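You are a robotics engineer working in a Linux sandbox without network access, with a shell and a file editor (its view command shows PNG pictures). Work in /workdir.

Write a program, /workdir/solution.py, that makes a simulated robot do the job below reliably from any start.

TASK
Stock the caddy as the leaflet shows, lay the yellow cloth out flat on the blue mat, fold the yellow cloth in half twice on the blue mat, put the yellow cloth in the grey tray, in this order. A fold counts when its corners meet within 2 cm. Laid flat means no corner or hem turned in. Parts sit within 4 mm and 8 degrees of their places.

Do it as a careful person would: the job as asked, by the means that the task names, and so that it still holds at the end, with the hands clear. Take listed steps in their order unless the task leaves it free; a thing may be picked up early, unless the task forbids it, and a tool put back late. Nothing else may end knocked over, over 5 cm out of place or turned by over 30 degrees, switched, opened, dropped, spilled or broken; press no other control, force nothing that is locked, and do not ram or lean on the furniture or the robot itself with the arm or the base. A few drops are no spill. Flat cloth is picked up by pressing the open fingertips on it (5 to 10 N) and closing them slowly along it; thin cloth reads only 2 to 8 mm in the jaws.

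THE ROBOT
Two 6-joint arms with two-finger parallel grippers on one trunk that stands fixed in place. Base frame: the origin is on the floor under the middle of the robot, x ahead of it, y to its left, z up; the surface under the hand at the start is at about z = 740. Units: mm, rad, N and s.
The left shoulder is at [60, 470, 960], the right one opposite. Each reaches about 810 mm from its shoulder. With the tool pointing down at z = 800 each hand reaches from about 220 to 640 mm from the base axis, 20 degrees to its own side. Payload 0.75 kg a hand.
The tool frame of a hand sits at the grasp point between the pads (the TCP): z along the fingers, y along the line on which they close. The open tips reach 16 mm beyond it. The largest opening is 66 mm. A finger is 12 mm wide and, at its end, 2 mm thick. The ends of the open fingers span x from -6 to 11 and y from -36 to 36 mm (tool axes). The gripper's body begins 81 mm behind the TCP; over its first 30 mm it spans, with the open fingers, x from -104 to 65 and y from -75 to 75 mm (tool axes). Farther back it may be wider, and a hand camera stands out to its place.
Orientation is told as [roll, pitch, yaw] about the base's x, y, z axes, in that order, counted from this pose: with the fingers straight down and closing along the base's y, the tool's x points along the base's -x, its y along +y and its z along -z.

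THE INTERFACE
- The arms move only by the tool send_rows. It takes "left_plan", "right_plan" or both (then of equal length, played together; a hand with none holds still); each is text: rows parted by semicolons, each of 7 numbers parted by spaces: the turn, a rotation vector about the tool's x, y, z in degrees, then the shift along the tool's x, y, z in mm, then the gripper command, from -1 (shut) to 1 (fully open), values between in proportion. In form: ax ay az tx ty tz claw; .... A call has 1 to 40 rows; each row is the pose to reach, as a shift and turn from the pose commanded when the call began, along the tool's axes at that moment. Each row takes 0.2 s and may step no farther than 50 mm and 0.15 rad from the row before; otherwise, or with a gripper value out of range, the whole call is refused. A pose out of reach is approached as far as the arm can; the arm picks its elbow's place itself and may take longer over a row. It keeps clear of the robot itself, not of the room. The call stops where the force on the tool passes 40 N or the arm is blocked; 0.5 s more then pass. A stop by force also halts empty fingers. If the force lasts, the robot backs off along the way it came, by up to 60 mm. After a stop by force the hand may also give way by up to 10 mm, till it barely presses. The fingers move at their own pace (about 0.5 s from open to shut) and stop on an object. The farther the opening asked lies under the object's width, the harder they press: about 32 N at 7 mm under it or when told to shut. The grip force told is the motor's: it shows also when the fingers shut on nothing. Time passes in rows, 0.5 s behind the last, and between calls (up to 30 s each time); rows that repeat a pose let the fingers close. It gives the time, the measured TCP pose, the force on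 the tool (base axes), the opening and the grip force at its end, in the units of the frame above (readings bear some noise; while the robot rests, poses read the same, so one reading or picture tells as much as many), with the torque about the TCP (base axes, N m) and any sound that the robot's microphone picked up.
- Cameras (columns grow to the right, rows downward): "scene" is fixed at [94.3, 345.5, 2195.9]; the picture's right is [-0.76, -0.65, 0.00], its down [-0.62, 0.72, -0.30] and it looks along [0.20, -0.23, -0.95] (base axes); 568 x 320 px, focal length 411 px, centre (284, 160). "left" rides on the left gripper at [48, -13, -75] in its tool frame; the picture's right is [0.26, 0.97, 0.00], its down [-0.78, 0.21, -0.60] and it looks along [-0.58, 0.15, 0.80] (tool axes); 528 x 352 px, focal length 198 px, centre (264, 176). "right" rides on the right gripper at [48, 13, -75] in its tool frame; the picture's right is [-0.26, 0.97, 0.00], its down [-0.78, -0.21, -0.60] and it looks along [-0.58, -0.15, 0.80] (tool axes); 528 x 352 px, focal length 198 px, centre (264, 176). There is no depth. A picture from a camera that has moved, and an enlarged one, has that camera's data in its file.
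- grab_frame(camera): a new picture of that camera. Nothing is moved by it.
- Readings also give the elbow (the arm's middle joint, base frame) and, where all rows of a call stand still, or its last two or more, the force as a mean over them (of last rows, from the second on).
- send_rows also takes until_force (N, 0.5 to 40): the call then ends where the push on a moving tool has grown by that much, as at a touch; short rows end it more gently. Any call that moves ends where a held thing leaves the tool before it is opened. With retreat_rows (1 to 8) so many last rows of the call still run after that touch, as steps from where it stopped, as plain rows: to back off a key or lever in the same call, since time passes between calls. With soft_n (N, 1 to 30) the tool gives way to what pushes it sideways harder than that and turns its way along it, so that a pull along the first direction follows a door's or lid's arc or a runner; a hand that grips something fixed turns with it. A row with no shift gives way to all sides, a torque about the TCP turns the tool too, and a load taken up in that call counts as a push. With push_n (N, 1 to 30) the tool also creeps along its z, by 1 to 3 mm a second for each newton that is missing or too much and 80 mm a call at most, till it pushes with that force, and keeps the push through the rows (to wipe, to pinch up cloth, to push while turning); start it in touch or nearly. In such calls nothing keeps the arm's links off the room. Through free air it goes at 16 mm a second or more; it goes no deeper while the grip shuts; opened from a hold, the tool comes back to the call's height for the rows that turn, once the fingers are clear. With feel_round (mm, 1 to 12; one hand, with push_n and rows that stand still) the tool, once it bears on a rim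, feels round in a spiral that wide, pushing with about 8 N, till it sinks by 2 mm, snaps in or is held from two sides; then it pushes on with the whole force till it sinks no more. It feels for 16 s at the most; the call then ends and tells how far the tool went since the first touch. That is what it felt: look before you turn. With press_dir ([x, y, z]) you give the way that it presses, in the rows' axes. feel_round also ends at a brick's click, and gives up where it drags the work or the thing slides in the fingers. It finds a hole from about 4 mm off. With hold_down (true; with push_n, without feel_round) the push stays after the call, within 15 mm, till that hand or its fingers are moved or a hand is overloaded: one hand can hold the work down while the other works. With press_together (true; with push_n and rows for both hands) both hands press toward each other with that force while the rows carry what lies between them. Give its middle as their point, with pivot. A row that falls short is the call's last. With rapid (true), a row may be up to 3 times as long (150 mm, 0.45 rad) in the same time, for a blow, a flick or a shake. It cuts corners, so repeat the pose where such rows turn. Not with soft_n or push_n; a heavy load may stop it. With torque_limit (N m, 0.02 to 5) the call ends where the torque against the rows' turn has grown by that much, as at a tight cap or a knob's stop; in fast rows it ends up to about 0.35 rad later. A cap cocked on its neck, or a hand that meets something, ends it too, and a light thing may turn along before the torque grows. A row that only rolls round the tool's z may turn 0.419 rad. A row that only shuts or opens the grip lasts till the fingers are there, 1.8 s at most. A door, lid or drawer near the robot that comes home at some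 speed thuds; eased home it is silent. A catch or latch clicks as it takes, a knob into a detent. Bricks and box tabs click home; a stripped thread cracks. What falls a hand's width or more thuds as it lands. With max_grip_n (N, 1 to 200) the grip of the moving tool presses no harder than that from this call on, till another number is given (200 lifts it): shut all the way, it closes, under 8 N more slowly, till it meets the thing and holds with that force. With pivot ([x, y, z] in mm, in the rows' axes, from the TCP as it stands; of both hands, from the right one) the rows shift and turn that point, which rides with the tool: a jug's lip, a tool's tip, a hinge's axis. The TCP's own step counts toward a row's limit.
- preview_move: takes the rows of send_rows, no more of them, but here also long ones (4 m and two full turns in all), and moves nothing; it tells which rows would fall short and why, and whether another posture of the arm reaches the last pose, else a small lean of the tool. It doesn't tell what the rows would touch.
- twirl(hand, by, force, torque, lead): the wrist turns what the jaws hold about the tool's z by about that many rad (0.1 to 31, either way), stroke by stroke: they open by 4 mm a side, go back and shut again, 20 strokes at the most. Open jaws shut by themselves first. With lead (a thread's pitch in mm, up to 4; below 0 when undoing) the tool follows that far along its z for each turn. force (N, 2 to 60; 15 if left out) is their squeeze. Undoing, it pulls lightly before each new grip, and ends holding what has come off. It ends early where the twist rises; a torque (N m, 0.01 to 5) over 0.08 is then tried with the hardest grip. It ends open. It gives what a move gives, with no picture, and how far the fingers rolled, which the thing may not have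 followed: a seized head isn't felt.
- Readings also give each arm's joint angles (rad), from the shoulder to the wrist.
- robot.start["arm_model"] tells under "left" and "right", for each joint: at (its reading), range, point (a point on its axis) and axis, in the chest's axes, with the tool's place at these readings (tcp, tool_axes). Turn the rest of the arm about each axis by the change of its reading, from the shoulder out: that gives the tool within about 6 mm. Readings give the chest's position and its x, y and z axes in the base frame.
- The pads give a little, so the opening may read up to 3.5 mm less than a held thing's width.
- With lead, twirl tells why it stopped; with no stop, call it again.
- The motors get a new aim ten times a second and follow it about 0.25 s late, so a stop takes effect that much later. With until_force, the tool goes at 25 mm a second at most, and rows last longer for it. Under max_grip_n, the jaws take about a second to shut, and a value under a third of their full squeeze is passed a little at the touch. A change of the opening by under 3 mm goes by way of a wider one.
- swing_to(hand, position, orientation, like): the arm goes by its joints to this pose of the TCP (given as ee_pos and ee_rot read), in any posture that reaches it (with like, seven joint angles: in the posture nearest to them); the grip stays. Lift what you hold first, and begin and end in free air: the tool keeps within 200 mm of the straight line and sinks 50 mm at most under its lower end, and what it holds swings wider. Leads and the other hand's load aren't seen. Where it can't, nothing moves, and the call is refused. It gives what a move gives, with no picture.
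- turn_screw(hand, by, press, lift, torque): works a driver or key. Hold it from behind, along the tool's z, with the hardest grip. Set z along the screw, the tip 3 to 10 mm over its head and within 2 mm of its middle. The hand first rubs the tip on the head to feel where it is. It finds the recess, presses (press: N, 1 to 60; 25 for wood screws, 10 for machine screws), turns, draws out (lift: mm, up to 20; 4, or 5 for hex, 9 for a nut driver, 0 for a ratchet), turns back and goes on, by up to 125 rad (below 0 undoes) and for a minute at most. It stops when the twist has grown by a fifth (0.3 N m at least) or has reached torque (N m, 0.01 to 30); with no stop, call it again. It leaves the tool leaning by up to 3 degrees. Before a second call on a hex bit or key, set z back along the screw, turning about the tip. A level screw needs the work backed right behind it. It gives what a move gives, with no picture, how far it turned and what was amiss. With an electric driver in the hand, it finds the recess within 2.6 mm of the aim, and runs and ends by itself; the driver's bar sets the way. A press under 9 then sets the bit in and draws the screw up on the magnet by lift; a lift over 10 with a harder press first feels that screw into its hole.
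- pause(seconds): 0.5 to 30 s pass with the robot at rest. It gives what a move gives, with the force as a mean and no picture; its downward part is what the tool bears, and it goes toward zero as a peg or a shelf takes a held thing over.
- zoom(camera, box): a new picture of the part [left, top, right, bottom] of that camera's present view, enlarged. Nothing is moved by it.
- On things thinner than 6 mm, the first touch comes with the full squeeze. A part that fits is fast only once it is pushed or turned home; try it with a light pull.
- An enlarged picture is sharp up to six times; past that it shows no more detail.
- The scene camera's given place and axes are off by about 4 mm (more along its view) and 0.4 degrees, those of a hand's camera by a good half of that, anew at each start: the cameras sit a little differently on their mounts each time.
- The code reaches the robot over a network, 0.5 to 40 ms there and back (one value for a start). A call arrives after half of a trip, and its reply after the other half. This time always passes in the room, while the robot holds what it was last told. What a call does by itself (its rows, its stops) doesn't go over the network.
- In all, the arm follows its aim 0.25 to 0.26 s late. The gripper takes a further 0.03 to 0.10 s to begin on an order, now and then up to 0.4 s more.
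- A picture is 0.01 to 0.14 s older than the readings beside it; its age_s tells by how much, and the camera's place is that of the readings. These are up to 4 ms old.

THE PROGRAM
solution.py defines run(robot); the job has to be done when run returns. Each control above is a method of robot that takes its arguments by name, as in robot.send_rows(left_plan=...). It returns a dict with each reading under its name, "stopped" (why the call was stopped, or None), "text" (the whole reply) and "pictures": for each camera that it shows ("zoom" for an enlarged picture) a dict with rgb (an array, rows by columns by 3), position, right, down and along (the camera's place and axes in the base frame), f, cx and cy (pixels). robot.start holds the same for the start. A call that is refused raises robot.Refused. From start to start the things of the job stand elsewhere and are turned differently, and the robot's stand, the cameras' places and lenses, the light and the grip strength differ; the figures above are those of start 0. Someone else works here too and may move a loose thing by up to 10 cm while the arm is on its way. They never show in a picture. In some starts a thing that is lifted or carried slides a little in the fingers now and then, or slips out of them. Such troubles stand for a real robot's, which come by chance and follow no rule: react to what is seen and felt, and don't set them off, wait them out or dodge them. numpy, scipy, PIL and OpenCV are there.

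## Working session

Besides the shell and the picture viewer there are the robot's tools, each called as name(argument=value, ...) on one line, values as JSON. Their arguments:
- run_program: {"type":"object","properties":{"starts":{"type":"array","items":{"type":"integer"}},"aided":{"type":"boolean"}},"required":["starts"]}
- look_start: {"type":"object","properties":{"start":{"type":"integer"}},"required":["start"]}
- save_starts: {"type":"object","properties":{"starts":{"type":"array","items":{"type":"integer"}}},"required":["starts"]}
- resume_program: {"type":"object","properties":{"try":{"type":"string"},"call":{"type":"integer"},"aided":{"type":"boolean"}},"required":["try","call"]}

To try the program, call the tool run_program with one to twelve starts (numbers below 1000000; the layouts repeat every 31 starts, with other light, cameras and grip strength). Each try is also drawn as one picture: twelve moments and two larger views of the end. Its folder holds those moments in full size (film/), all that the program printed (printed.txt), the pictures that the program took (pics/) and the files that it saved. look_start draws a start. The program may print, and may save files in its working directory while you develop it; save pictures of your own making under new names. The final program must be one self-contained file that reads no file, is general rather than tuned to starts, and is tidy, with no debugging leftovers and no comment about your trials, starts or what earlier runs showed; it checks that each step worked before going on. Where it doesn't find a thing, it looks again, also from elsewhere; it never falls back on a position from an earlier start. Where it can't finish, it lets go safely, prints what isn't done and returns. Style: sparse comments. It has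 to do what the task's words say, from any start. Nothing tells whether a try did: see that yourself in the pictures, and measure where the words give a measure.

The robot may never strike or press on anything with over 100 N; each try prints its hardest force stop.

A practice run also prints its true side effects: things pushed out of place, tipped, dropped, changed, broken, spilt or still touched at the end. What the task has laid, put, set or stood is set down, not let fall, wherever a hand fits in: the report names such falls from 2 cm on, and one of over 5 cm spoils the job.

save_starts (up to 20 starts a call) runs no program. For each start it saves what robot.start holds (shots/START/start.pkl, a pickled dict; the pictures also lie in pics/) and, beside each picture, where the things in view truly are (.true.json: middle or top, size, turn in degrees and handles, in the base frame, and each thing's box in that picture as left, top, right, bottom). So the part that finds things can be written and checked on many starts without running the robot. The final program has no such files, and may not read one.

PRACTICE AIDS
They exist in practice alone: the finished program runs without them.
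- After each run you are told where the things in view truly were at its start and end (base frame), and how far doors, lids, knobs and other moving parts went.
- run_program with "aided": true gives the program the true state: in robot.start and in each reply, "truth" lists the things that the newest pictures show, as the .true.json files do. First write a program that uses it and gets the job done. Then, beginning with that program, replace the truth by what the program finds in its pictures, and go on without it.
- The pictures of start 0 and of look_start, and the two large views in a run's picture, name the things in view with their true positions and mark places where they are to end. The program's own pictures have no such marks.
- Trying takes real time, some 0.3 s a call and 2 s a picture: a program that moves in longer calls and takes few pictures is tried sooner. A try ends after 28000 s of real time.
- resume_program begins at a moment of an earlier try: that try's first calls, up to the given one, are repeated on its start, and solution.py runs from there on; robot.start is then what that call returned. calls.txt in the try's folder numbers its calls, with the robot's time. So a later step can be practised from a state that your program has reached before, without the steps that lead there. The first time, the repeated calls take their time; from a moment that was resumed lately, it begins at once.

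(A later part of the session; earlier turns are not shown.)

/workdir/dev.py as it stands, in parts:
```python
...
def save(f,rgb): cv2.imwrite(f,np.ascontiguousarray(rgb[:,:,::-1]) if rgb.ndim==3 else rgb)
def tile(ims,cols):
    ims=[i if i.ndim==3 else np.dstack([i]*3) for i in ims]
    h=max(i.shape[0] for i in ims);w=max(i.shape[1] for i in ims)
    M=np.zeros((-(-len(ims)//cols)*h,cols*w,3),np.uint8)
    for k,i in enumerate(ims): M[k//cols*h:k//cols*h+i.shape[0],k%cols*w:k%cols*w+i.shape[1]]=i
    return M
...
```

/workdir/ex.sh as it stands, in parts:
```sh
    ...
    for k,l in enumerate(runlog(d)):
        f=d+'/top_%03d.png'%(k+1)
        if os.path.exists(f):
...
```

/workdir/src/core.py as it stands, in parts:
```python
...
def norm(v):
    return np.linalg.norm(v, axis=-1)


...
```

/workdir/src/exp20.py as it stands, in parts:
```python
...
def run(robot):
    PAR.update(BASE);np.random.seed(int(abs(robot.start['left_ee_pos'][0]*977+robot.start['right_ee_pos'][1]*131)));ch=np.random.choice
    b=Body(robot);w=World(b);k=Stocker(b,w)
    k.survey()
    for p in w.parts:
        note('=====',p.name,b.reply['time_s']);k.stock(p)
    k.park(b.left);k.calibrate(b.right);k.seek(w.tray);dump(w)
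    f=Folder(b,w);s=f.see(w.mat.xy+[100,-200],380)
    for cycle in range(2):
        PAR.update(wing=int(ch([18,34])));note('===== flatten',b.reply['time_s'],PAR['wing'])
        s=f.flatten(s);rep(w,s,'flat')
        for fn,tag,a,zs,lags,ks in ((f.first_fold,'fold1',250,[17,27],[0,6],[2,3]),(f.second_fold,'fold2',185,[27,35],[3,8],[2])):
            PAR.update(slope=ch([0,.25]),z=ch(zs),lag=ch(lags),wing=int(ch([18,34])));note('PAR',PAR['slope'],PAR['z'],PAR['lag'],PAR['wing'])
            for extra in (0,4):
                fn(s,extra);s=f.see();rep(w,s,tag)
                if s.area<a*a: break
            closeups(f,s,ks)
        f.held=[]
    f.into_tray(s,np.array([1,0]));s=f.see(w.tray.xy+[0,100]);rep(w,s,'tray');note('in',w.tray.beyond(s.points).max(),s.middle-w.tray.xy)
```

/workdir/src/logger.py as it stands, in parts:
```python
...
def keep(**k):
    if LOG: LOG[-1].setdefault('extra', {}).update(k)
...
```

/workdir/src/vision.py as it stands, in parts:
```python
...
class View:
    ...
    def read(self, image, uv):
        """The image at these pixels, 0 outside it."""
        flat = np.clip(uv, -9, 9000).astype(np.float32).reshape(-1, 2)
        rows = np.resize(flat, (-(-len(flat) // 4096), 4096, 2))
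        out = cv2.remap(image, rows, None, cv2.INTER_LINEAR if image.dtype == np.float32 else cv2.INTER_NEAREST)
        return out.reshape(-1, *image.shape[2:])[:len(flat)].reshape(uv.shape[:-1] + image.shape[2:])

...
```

```bash
cd /workdir; python3 pc.py 079 r; cat runs/079_start80/notes.txt | head -5 | cut -c1-150; grep -h real runs/079*/notes.txt | cut -d' ' -f3 | tr '\n' ' '
```

```text
64 |t18 25 T(c13) 27 C(a17*,c36) 33 ! 34 C(a14,c20) 38 C(a12,c22) 43 H(b13,c20) 83b16_ H(a17,d16) 93b8_ H(b20,c12) 96b14_ S() 96 | |t18 27 T(-) 32 C(a63*,-) 59 H(d22,c10) 96b16^c7^ S() 97b7^ |
72 |t18 27 T(c56) 36 C(a15,c13) 56 ! 56 H(a29,b19) 95a8_ H(d30,a18) 98c7_ | |t18 36 H(-,a17) 44 C(-,a26) 42 ! 44 H(c67,a13) 46 ! 46 T(d13) 47 T(b3*) 60 C(d25,b3) 61 H(d15,a11)
73 |t34 27 T(c30) 32 C(a23,c18) 50 C(a41,c11) 44 H(b8,c10) 90d9^ H(b31,c27) 97 | |t18 27 T(-) 20 T(b20) 37 T(d16) 39 C(b26,d13) 59 H(c32,d18) 94b11_ S() 94 |
74 |t18 28 T(b19) 38 C(d16,b18) 53 C(d26,b19) 48 H(a14,b9) 97b15^d22^ S() 98d12^ H(d16,c20) 96d18^ S() 96d19_ H(a18,b21) 97b18^d19^ S() 98a7_d9^ | |t34 27 T(-) 42 C(d43,b62) 47 H(c12,b22) 97a7^b15^d14_ S() 97a7^b13_d12_ H(c36,b24) 96a7^b13_d15_ S() 96b8_d13_ H(d16,a25) 97b8_d20_ S() 97b7_d15_ H(c32,b24) 97b12_d13_ S() 98b9_d11_ |
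75 |t18 26 T(a40*) 33 C(c11,a60) 44 H(c16,b16) 85 H(d18,a32) 94c10_ H(c19,b16) 97c7_ S() 98 | |t18 31 T(b21) 45 C(d20,b19) 43 H(d24,c25) 92b8_d15_ H(a17,b16) 96b9_d8_ S() 98 |
76 |t18 27 T(c49) 36 C(a14,c45) 51 H(b14,c24) 78 H(b3,c16) 68 C(a8,c43) 61 T(a27) 49 T(c28*) 45 H(d50,c35*) 69 H(a9,b5)
77 |t18 22 T(c43) 32 C(a14,c43) 47 ! 48 C(a18,c30) 49 H(a18,d13) 89b7_c8_d8_ H(b24,c13) 89c7_ H(a18,d19) 94a8_ H(a27,d16) 94 H(a24,d16)
78 |t34 27 T(b12) 41 C(d14,b6) 48 C(d20,b19) 51 H(d16,a7) 75 H(c31,b37) 65 ! 73 H(c40,b33) 85b7^c8_d24_ H(d28,a27) 93d16_ H(c32,b30)
79 |t34 26 T(c36*) 44 C(a19,c20) 46 ! 50 C(a24,c18*) 49 H(b35,c30) 84b125^ H(a32,d34) 88b28_ H(b19,c37) 94b25_ S() 95b29_ H(a31,d36) 96b26_ S() 96b23_ H(b39,c31)
81 |t18 26 T(c22) 42 C(a14,c17) 52 H(a16,b15) 93a7_ H(d16,a19) 54 H(-,d6) 67 H(b19,a23) 78 H(c17,d32) 92 H(b32,a14) 93 | |t34 36 C(d46,c59) 47 H(d22,b60) 53 H(c17,b11) 78 H(c44,d34) 84b21_ H(c19,b31) 72 H(c40,d34) 97 |
94 |t18 28 T(b16) 41 H(d62,b23) 52 ! 55 C(d19,b15) 44 H(a44,b12) 57 H(a34,b18) 71 H(d20,c16) 97d7_ S() 97 | |t18 25 T(-) 37 H(d23,a9) 74 H(c37,b8) 92 H(c32,b10) 96b8^d7^ S() 97 |
[4] search blue mat [266. -76.] 25.00 0.52 1003
[6] search blue mat [242. -52.] 30.00 0.57 950
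[6] fit blue mat scene 10 / 73 rms 0.79 y 0.51 d [-0.02  1.3  -0.   -0.   -0.   -0.05]
[6] Traceback (most recent call last):
  File "solution.py", line 1905, in run
2111.48 1944.12 2027.82 2504.62 1788.43 1310.61 1300.91 1279.16 1335.96 8.37 2404.53 2147.59 
```

```bash
cd /workdir && cat > fd.py <<'P'
# fd.py runs : fold digest + pictures
from dev import *
import sys,re
rows=[]
f3=lambda v:','.join('%d'%x for x in v)
for d in sorted(sum([glob.glob('runs/'+a+'*') for a in sys.argv[1:]],[])):
    order=None;keep=[];last='';stage=1
    for l in open(d+'/notes.txt').read().split('\n'):
        w=l.split()
        if len(w)<2: continue
        if '===== flat ' in l: print('\n##',d[-2:],end='');keep+=[None]*(-len(keep)%5)+[int(w[0][1:-1])];stage=1
        if '===== flatten' in l: stage=0
        if not stage: continue
        if w[1] in('up','hang','mid','end') and 'C [' in l:
            T,C=[np.array(eval(x)) for x in l.split('tips ')[1].split(' C ')]
            if len(T)<2: continue
            one=np.linalg.norm(T[0]-T[1])>170
            if w[1]=='up' and one:
                a,b=[np.linalg.norm(C-t,axis=1).argmin() for t in T];order=[a,b,(a+2)%4,(b+2)%4]
            if order is None: continue
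            T1,T2,B2,B1=C[order]
            if w[1]=='mid' and last=='mid': continue
            if one and w[1]=='mid': B0=B1,B2
            if one and w[1]=='end': print(' T-tip',f3(T1-T[0]),f3(T2-T[1]),'tip-B',f3(T[0]-B1),f3(T[1]-B2),'Bmoved',(B1-B0[0])[1],(B2-B0[1])[1],end='')
            if not one and w[1]=='up': print(' T1,B1-tip',f3(T1-T[1]),f3(B1-T[1]),end='')
            if not one and w[1]=='hang': print(' hangT2-B2',f3(T2-B2),end='')
            if not one and w[1]=='end': print(' tip-B2',f3(T[1]-B2),end='')
            if w[1]=='mid' and not one: keep.append(int(w[0][1:-1])+3)
            last=w[1]
        if w[1]=='cloth': C=np.array([[int(v) for v in x.split()] for x in re.findall(r'\[([^\[\]]*)\]',l)[1:5]]);top=l.split(']] ')[1].split()[:2]
        if w[1] in('PAR','MISSED','PUT','STOPPED','gaps','in'): print('',' '.join(w[1:])[:24].replace('PAR ','').replace('0.','.'),end='')
        if w[1]=='=====' and w[2] in('fold1','fold2','tray') and order:
            T1,T2,B2,B1=C[order];keep.append(int(w[0][1:-1]))
            print(' >>',w[2],f3(T1-B1),f3(T2-B2),*(() if w[2]=='fold1' else ('B1-B2',f3(B1-B2),'MAX',int(max(np.linalg.norm(C-np.roll(C,1,0),axis=1))))),end='\n    ')
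    for n in keep+[None]*(-len(keep)%5):
        f=d+'/top_%03d.png'%(n or 0)
        if not os.path.exists(f): rows.append(np.zeros((9,9,3),np.uint8));continue
        t=cv2.imread(f)[:,:,::-1]
        m=(t[...,0].astype(int)-t[...,2]>90);y,x=[int(np.clip(np.median(c),h,len(t)-h)) for c,h in zip(np.nonzero(m),(155,155))]
        rows.append(cv2.resize(t[y-155:y+155,x-155:x+155],(190,190),interpolation=cv2.INTER_AREA));cv2.putText(rows[-1],d[-2:]+':%d'%n,(3,16),0,.5,(255,255,255),1)
save('v/a.png',tile(rows,10))
P
python3 fd.py 079
```

```text
## 64 .00 17 0 18 T-tip -16,-2,-2 8,6,10 tip-B 25,19,11 -24,14,3 Bmoved -1 0 >> fold1 9,6,6 -14,-6,4
     .00 27 8 34 T1,B1-tip -4,-23,25 -13,-21,-2 gaps [2.0, 2.7] hangT2-B2 1,-20,14 tip-B2 35,-13,28 >> fold2 4,0,10 21,-33,0 B1-B2 10,-40,3 MAX 41
    
## 64 .25 27 0 18 T-tip -16,-2,6 17,5,2 tip-B 23,42,18 -15,20,22 Bmoved -13 -1 >> fold1 5,10,0 4,9,4
     .25 27 3 18 >> fold2 5,10,0 4,9,4 B1-B2 -278,1,3 MAX 278
     >> fold2 5,10,0 4,9,4 B1-B2 -278,1,3 MAX 278
     >> tray -18,-46,-6 -94,-191,10 B1-B2 -105,118,-3 MAX 265
     in 61.74 [-1.82 -9.87]
## 72 .25 27 0 34 T-tip -14,-16,-7 28,3,16 tip-B 29,33,26 -44,21,18 Bmoved -13 5 >> fold1 7,4,1 -14,-20,2
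     .25 35 3 18 T1,B1-tip -3,-10,10 0,-22,6 gaps [1.5, 8.2] hangT2-B2 54,-207,50 tip-B2 76,-77,32 >> fold2 -37,-39,1 144,-230,3 B1-B2 96,-64,-3 MAX 271
    
## 73 .00 17 0 18 T-tip -16,-3,-6 4,4,6 tip-B 20,30,14 -28,22,15 Bmoved -16 3 >> fold1 1,19,4 -22,3,15
     .25 27 3 34 T1,B1-tip -1,-5,23 -9,-19,-4 gaps [3.1, 3.6] hangT2-B2 29,-7,21 tip-B2 35,18,22 >> fold2 -1,5,11 30,-18,11 B1-B2 4,-6,3 MAX 36
    
## 73 .00 27 0 34 T-tip -28,-12,-12 17,8,23 tip-B 37,20,11 -38,19,23 Bmoved 2 -5 >> fold1 8,7,-2 -3,-5,8
     .25 27 3 18 T1,B1-tip -9,-22,16 -14,-10,1 gaps [2.2, 6.2] hangT2-B2 13,2,1 tip-B2 23,38,6 >> fold2 9,-8,13 18,26,-17 B1-B2 -7,17,-7 MAX 35
     >> tray 4,-5,4 5,-3,-9 B1-B2 3,13,-6 MAX 14
     in -4.89 [-25.81 14.44]
## 74 .00 17 0 18 T-tip -17,0,-13 -6,0,19 tip-B 4,26,14 -22,22,9 Bmoved -7 -1 >> fold1 -9,25,6 -23,11,22
     .00 27 8 34 T1,B1-tip -1,9,6 -6,-13,-10 gaps [2.8, 2.8] hangT2-B2 24,-24,42 tip-B2 42,5,27 >> fold2 -18,17,9 56,-18,0 B1-B2 36,-15,6 MAX 58
    
## 74 .00 17 0 18 T-tip -16,-1,-13 10,5,2 tip-B 0,11,7 -23,5,20 Bmoved 1 -4 >> fold1 -10,4,-7 -16,-6,0
     .00 35 8 18 T1,B1-tip -4,-17,0 1,-11,12 gaps [1.8, 2.1] hangT2-B2 21,-19,21 tip-B2 37,14,15 >> fold2 -4,2,-8 32,-18,1 B1-B2 10,4,3 MAX 36
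     >> tray 4,1,-4 -11,-35,5 B1-B2 0,-11,4 MAX 37
     in -21.21 [-6.31 -.41]
## 75 .00 17 6 34 T-tip -13,-12,-4 24,1,10 tip-B 38,25,12 -24,30,18 Bmoved 5 -16 >> fold1 11,3,3 3,12,0
     .00 35 8 18 T1,B1-tip -11,-26,21 -16,-8,-4 gaps [2.2, 8.1] hangT2-B2 6,-36,10 tip-B2 75,19,21 >> fold2 -73,-106,-8 75,-67,12 B1-B2 97,91,6 MAX 133
    
## 75 .00 27 0 34 T-tip -27,-20,-8 30,4,15 tip-B 25,40,25 -27,30,18 Bmoved -9 0 >> fold1 -5,6,2 7,9,-3
     .00 27 8 18 T1,B1-tip -1,-14,11 0,-12,17 gaps [3.1, 2.2] hangT2-B2 -5,-51,26 tip-B2 85,-36,26 >> fold2 -8,0,-4 49,-72,0 B1-B2 71,-67,4 MAX 97
     >> tray 4,18,-1 -73,-42,13 B1-B2 -73,-70,8 MAX 101
     in .72 [-15.42 -2.95]
## 81 .00 27 0 18 T-tip -15,-5,1 17,8,4 tip-B 19,27,14 -18,18,28 Bmoved -3 0 >> fold1 6,3,1 -3,-9,1
     .25 35 8 34 T1,B1-tip -7,-5,27 -5,-30,12 gaps [2.8, 9.8] hangT2-B2 -8,-64,8 tip-B2 91,-119,36 >> fold2 -52,-27,2 48,-153,4 B1-B2 129,-124,1 MAX 178
    
## 81 .25 17 6 34 T-tip -27,-11,2 13,6,19 tip-B 34,29,16 -28,32,18 Bmoved -9 -5 >> fold1 6,16,5 -6,10,20
     .25 35 8 18 T1,B1-tip -3,-23,32 0,-30,1 gaps [3.2, 2.0] STOPPED None time_s: 994 PUT DOWN [('left', 3.2), >> fold2 23,-3,-9 -3,3,3 B1-B2 89,-75,16 MAX 140
     >> tray 0,-8,-6 -2,-4,1 B1-B2 -63,-210,23 MAX 223
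     in 54.65 [-2.96 26.23]
## 94 .00 27 0 18 STOPPED stopped in row 4 T-tip -16,-1,-10 -1,4,20 tip-B 14,26,15 -20,11,23 Bmoved 0 -4 >> fold1 -6,12,1 -12,-10,15
     .25 27 3 18 T1,B1-tip 0,-18,4 -4,-20,-1 gaps [2.1, 2.5] hangT2-B2 12,-5,16 tip-B2 34,20,28 >> fold2 -6,7,-1 37,-21,-1 B1-B2 10,-2,1 MAX 42
    
## 94 .25 17 6 18 T-tip -17,-4,-4 11,11,5 tip-B 24,29,12 -15,28,16 Bmoved -6 -9 >> fold1 0,16,0 1,14,12
     .00 27 3 34 T1,B1-tip 1,2,12 -11,-9,-4 gaps [1.9, 2.5] hangT2-B2 30,-24,23 tip-B2 43,-11,19 >> fold2 -8,21,-5 32,-42,7 B1-B2 28,-39,5 MAX 53
     >> tray 13,7,-6 -46,-25,2 B1-B2 -42,-26,1 MAX 52
     in -21.01 [ 2.57 -3.13]
```

View /workdir/v/a.png

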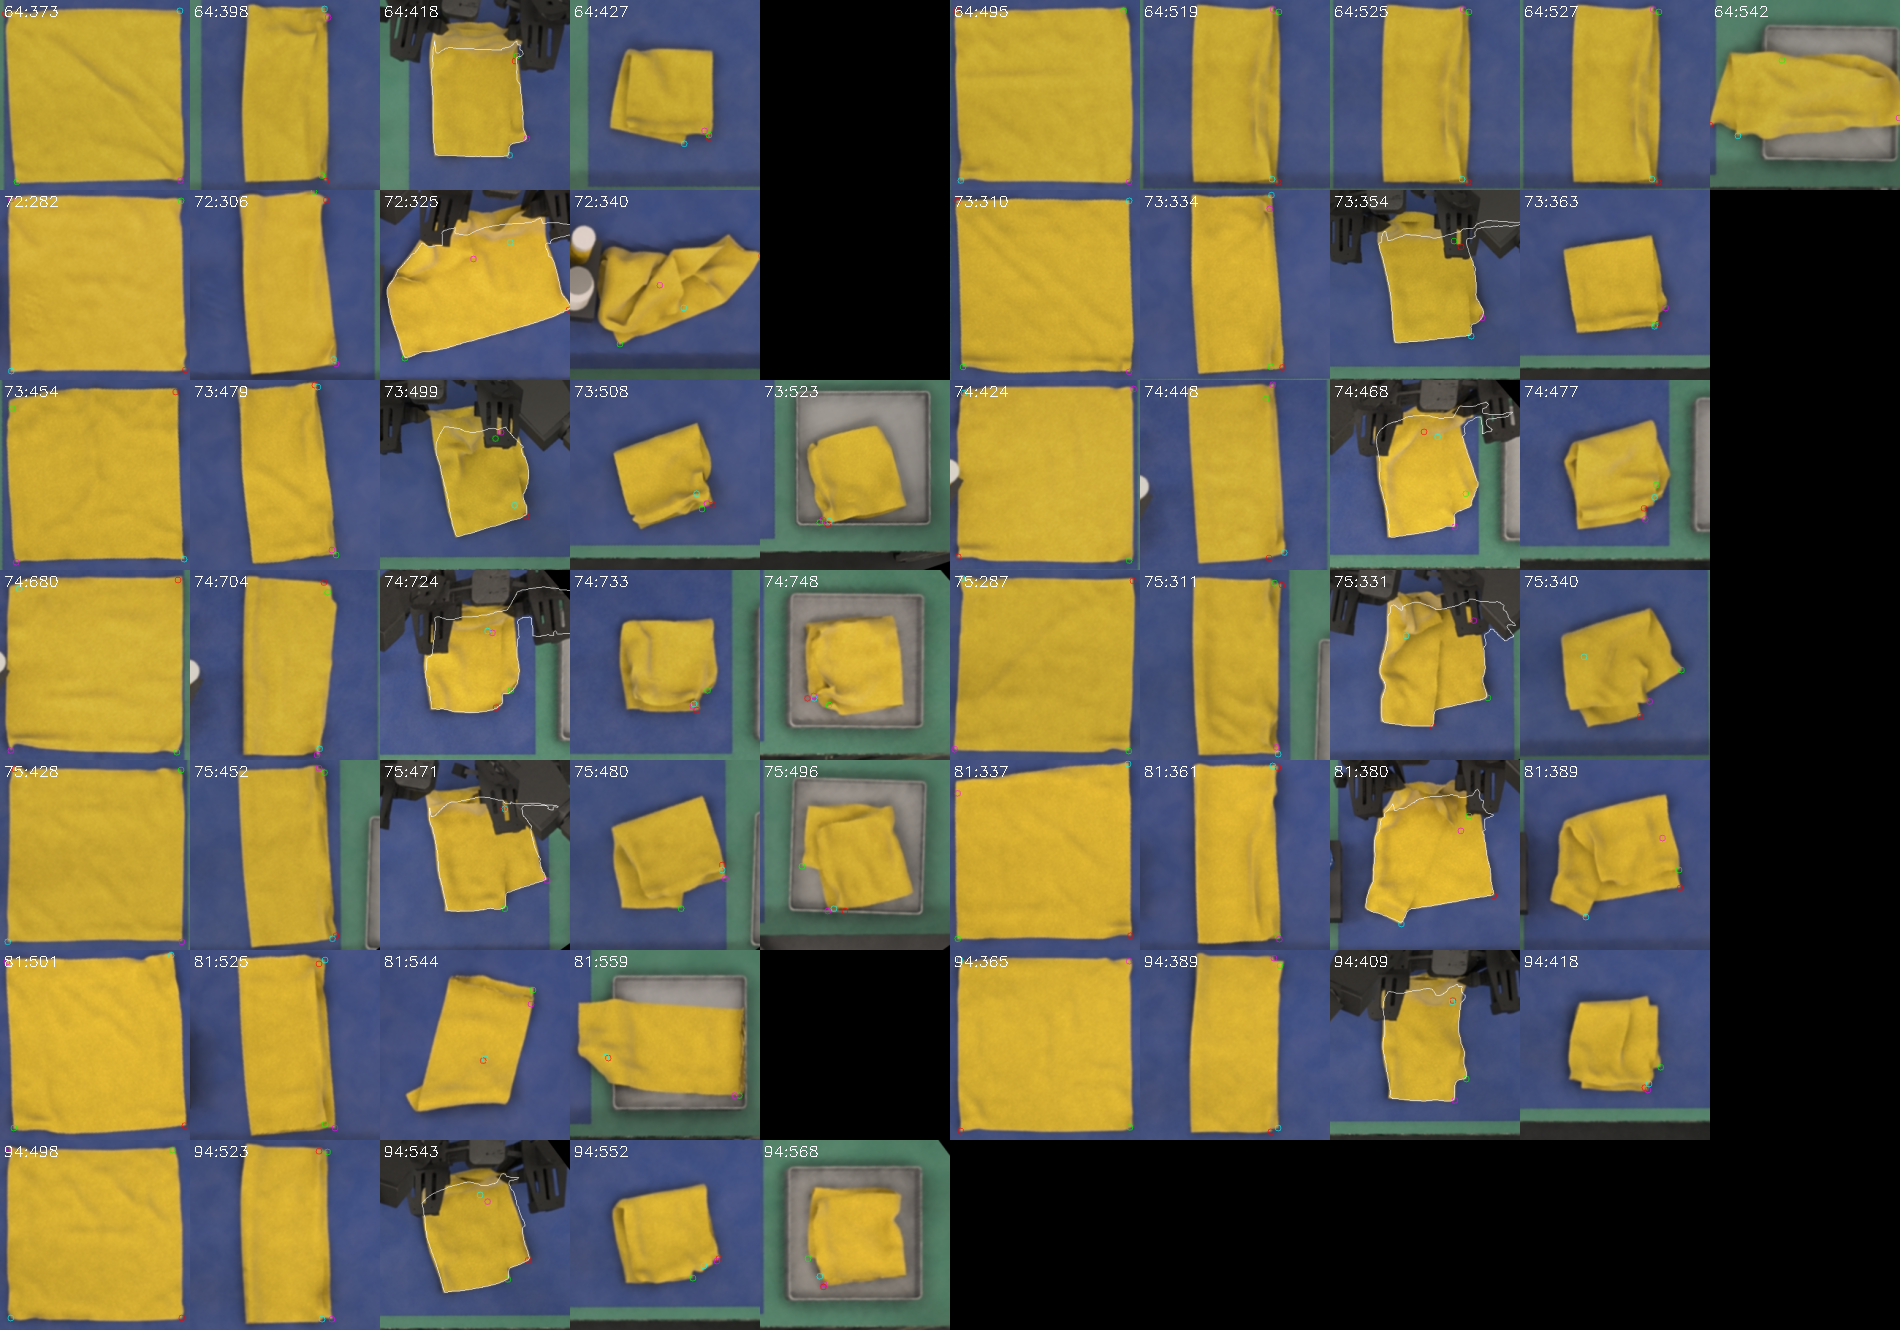

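```bash
cd /workdir && wc -l src/*.py && cat src/fold.py
```

```text
   538 src/cloth.py
   465 src/cloth_072.py
   490 src/cloth_076.py
   386 src/core.py
    27 src/core0.py
    20 src/exp1.py
     8 src/exp10.py
     9 src/exp11.py
    50 src/exp12.py
    16 src/exp13.py
    15 src/exp14.py
    11 src/exp15.py
    20 src/exp16.py
    11 src/exp17.py
    11 src/exp18.py
    17 src/exp19.py
    18 src/exp2.py
    26 src/exp20.py
    22 src/exp21.py
     6 src/exp3.py
    17 src/exp4.py
    16 src/exp5.py
    10 src/exp6.py
    45 src/exp7.py
    23 src/exp8.py
    33 src/exp9.py
    33 src/expl.py
   107 src/fold.py
   174 src/fold_072.py
    97 src/fold_076.py
   114 src/fold_old.py
   113 src/job.py
  1962 src/keep070.py
    84 src/logger.py
   212 src/stock.py
   523 src/vision.py
  5729 total


# ---------------------------------------------------------------- folding

HALF = 141.


class Folder(Spreader):

    def lower_corners(self, guesses, away, sides, within):
        """Where the corners of the half that lies on the mat are, by what all three cameras show of its edges."""
        middle = np.mean(list(guesses.values()), 0) + HALF / 2 * away
        views = [self.world.zoom('scene', at(middle, TABLE) + ring(12) * 220)] + [self.world.look(h) for h in HANDS]
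        shape = Shape(views, middle, 220)
        show(self, shape, True)  # DEV
        if not shape.found or len(shape.facing(-away)) < 40:
            note('corners NONE')
            return guesses
        point, across = line_through(shape.facing(-away))
        places, misses = {}, {}
        for arm, side in sides.items():
            edge = shape.facing(side) - point
            edge, places[arm] = edge[abs(edge @ away - 45) < 40], (guesses[arm] - point) @ across
            if len(edge) > 15:
                misses[arm] = np.median(edge[(edge @ away).argsort()[:45]] @ across) - places[arm]
        usual = np.mean(list(misses.values()) or 0)
        seen = {arm: point + (places[arm] + misses.get(arm, usual)) * across for arm in sides}
        note('corners', np.array(list(seen.values())).round().tolist(), 'guess', np.array(list(guesses.values())).round(), len(shape.facing(-away)), [a.side for a in misses])
        return seen if all(norm(seen[arm] - guesses[arm]) < within for arm in sides) else guesses

    def double(self, wings, lag, middle, angle, run, cant=0.):
        """Let the cloth hang, trail its lower half toward `angle` and lay the held half back on it.

        The jaws leave these wings of it beside them, and it touches down over `run`. Cloth that is
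        lowered while it is carried on as far stays where it lands, and ends `lag` beyond that slope's foot."""
        body, away, single = self.body, toward(angle), not cant
        chord = np.subtract(*(tips(arm.goal)[:2] for arm in wings))
        span, sides, length = norm(chord), dict(zip(wings, (perp(away), -perp(away)))), SIDE - 28
        corners = {arm: middle - HALF / 2 * away + side * (span + sum(wings.values())) / 2 for arm, side in sides.items()}

        def through(*track, cant=0., **options):
            a, b = (corners[arm] - wings[arm] * side for arm, side in sides.items())
            across = unit(a - b)
            between = (a + b) / 2 if single else b + span / 2 * across
            return self.lead({arm: [at(between + s * span / 2 * across - on * perp(across), MAT_TOP + z - s * cant)
                                    for on, z in track] for arm, s in zip(wings, (1, -1))}, upright=single, **options)

        if not (self.hoist(dict.fromkeys(wings, at(middle + (50 - run - HALF / 2) * away, MAT_TOP + length + 28)),
                           wrap(heading(perp(away)) - heading(chord)), single)
                and not state(self.world, wings, 'hang')  # DEV
                and through((58 - run, length + 12), (55, length - 28), (110, length - 80), cant=cant, speed=100)
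                and through((160, 130), (HALF, 111), speed=100)):
            return
        for heights, within in (([80], 90), ([50, PAR['z']], 25)):
            state(self.world, wings, 'mid')  # DEV
            body.correct(*wings, share=.6)
            corners = self.lower_corners(corners, away, sides, within)
            if not through(*((max(z + lag, 23), z) for z in heights), level=-away, speed=80):
                return
        state(self.world, wings, 'end'); keep(end=([a.tool for a in wings], away, list(corners.values()), dict(PAR)))  # DEV
        return list(corners.values())

    def first_fold(self, shape, extra):
        """Take the near hem and fold the cloth into a strip that points away from the robot."""
        plan = self.plan_pinch(shape.hem_grips(*shape.ends[1:3], extra))
        if plan and self.pinch(plan, 9 + 2 * extra):
            state(self.world, plan, 'up')  # DEV
            middle, angle = self.site(polygon(DIAGONALS * [HALF, SIDE + 20] / 2), [(np.pi / 2 + a, c) for a, c in SLIGHT_TURNS],
                                      [[(-40, 130), (50, -120)], [(70, -130), (-50, 140)]])
            self.double({arm: abs(grip.ways[0] @ (shape.corner(k) - grip.xy)) for k, (arm, (grip, _)) in zip((1, 2), plan.items())}, PAR['lag'] + .8 * extra, middle, angle, 75)
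            self.put_down(plan)

    def second_fold(self, shape, extra):
        """Take both layers at the strip's near end and fold it into a square."""
        way = unit([1, -1, -1, 1] @ shape.quad)
        plan = self.plan_pinch([shape.edge_grip(shape.ends[1] + 16, way, 38 + extra, 2.2, .15, 2),
                                shape.edge_grip(shape.ends[2] - 27, way, 38 + extra, 2.2, .15, 3)])
        if plan and self.pinch(plan, 9 + 2 * extra):
            state(self.world, plan, 'up'); note('gaps', [a.gap for a in plan]); self.world.look('right')  # DEV
            middle, angle = self.site(polygon(DIAGONALS * HALF / 2), SLIGHT_TURNS,
                                      [[(-170, 130 * s), (90, 130 * s)] for s in (1, -1)])
            self.double(dict(zip(plan, (17, 22))), PAR['lag'] + .8 * extra, middle, angle, 155, cant=3)
            self.put_down(plan)

    def into_tray(self, shape, crease):
        """Take the folded cloth by its last crease and draw it, crease first, over the rim. Where the crease then faces."""
        arm, tray = self.body.right, self.world.tray
        outward, way = (max((toward(angle + k * np.pi / 2) for k in range(4)), key=lambda d: d @ aim)
                        for angle, aim in ((shape.angle, crease), (tray.yaw, tray.xy - self.world.mat.xy)))
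        i = (unit(shape.points - shape.middle) @ outward).argmax()
        grip, turn = shape.edge_grip(i, -outward, 32, 2.2, .15, spare=14), wrap(heading(way) - heading(outward))
        options = [T for T, _ in self.pinch_options(arm, grip) if abs(wrap(attitude(T)[0] - arm.bearing(grip.xy))) < 2]
        if not options or not self.pinch({arm: (grip, options[0])}, 16):
            return crease
        state(self.world, [arm], 'up')  # DEV
        reach, yaw = grip.xy - shape.middle, attitude(arm.goal)[0]
        gate = tray.xy - np.clip((tray.xy - shape.middle) @ way, 0, 215) * way
        ahead, left = turned(reach, turn), norm(tray.xy - gate)
        if self.lead({arm: [at(shape.middle + t * (gate - shape.middle) + turned(reach, t * turn), MAT_TOP + 18 + 16 * t ** 3)
                            for t in np.arange(1, 9) / 8]}, turn, speed=90):
            state(self.world, [arm], 'gate')  # DEV
            self.lead({arm: [at(tray.xy + ahead - (10 + share * (left - 10)) * way, MAT_TOP + z)
                             for share, z in ((.85, 50), (.4, 50), (.2, 38), (0, 20))]}, speed=70)
        state(self.world, [arm], 'laid')  # DEV
        crease = turned(outward, attitude(arm.goal)[0] - yaw)
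        self.release([arm])
        return crease
```

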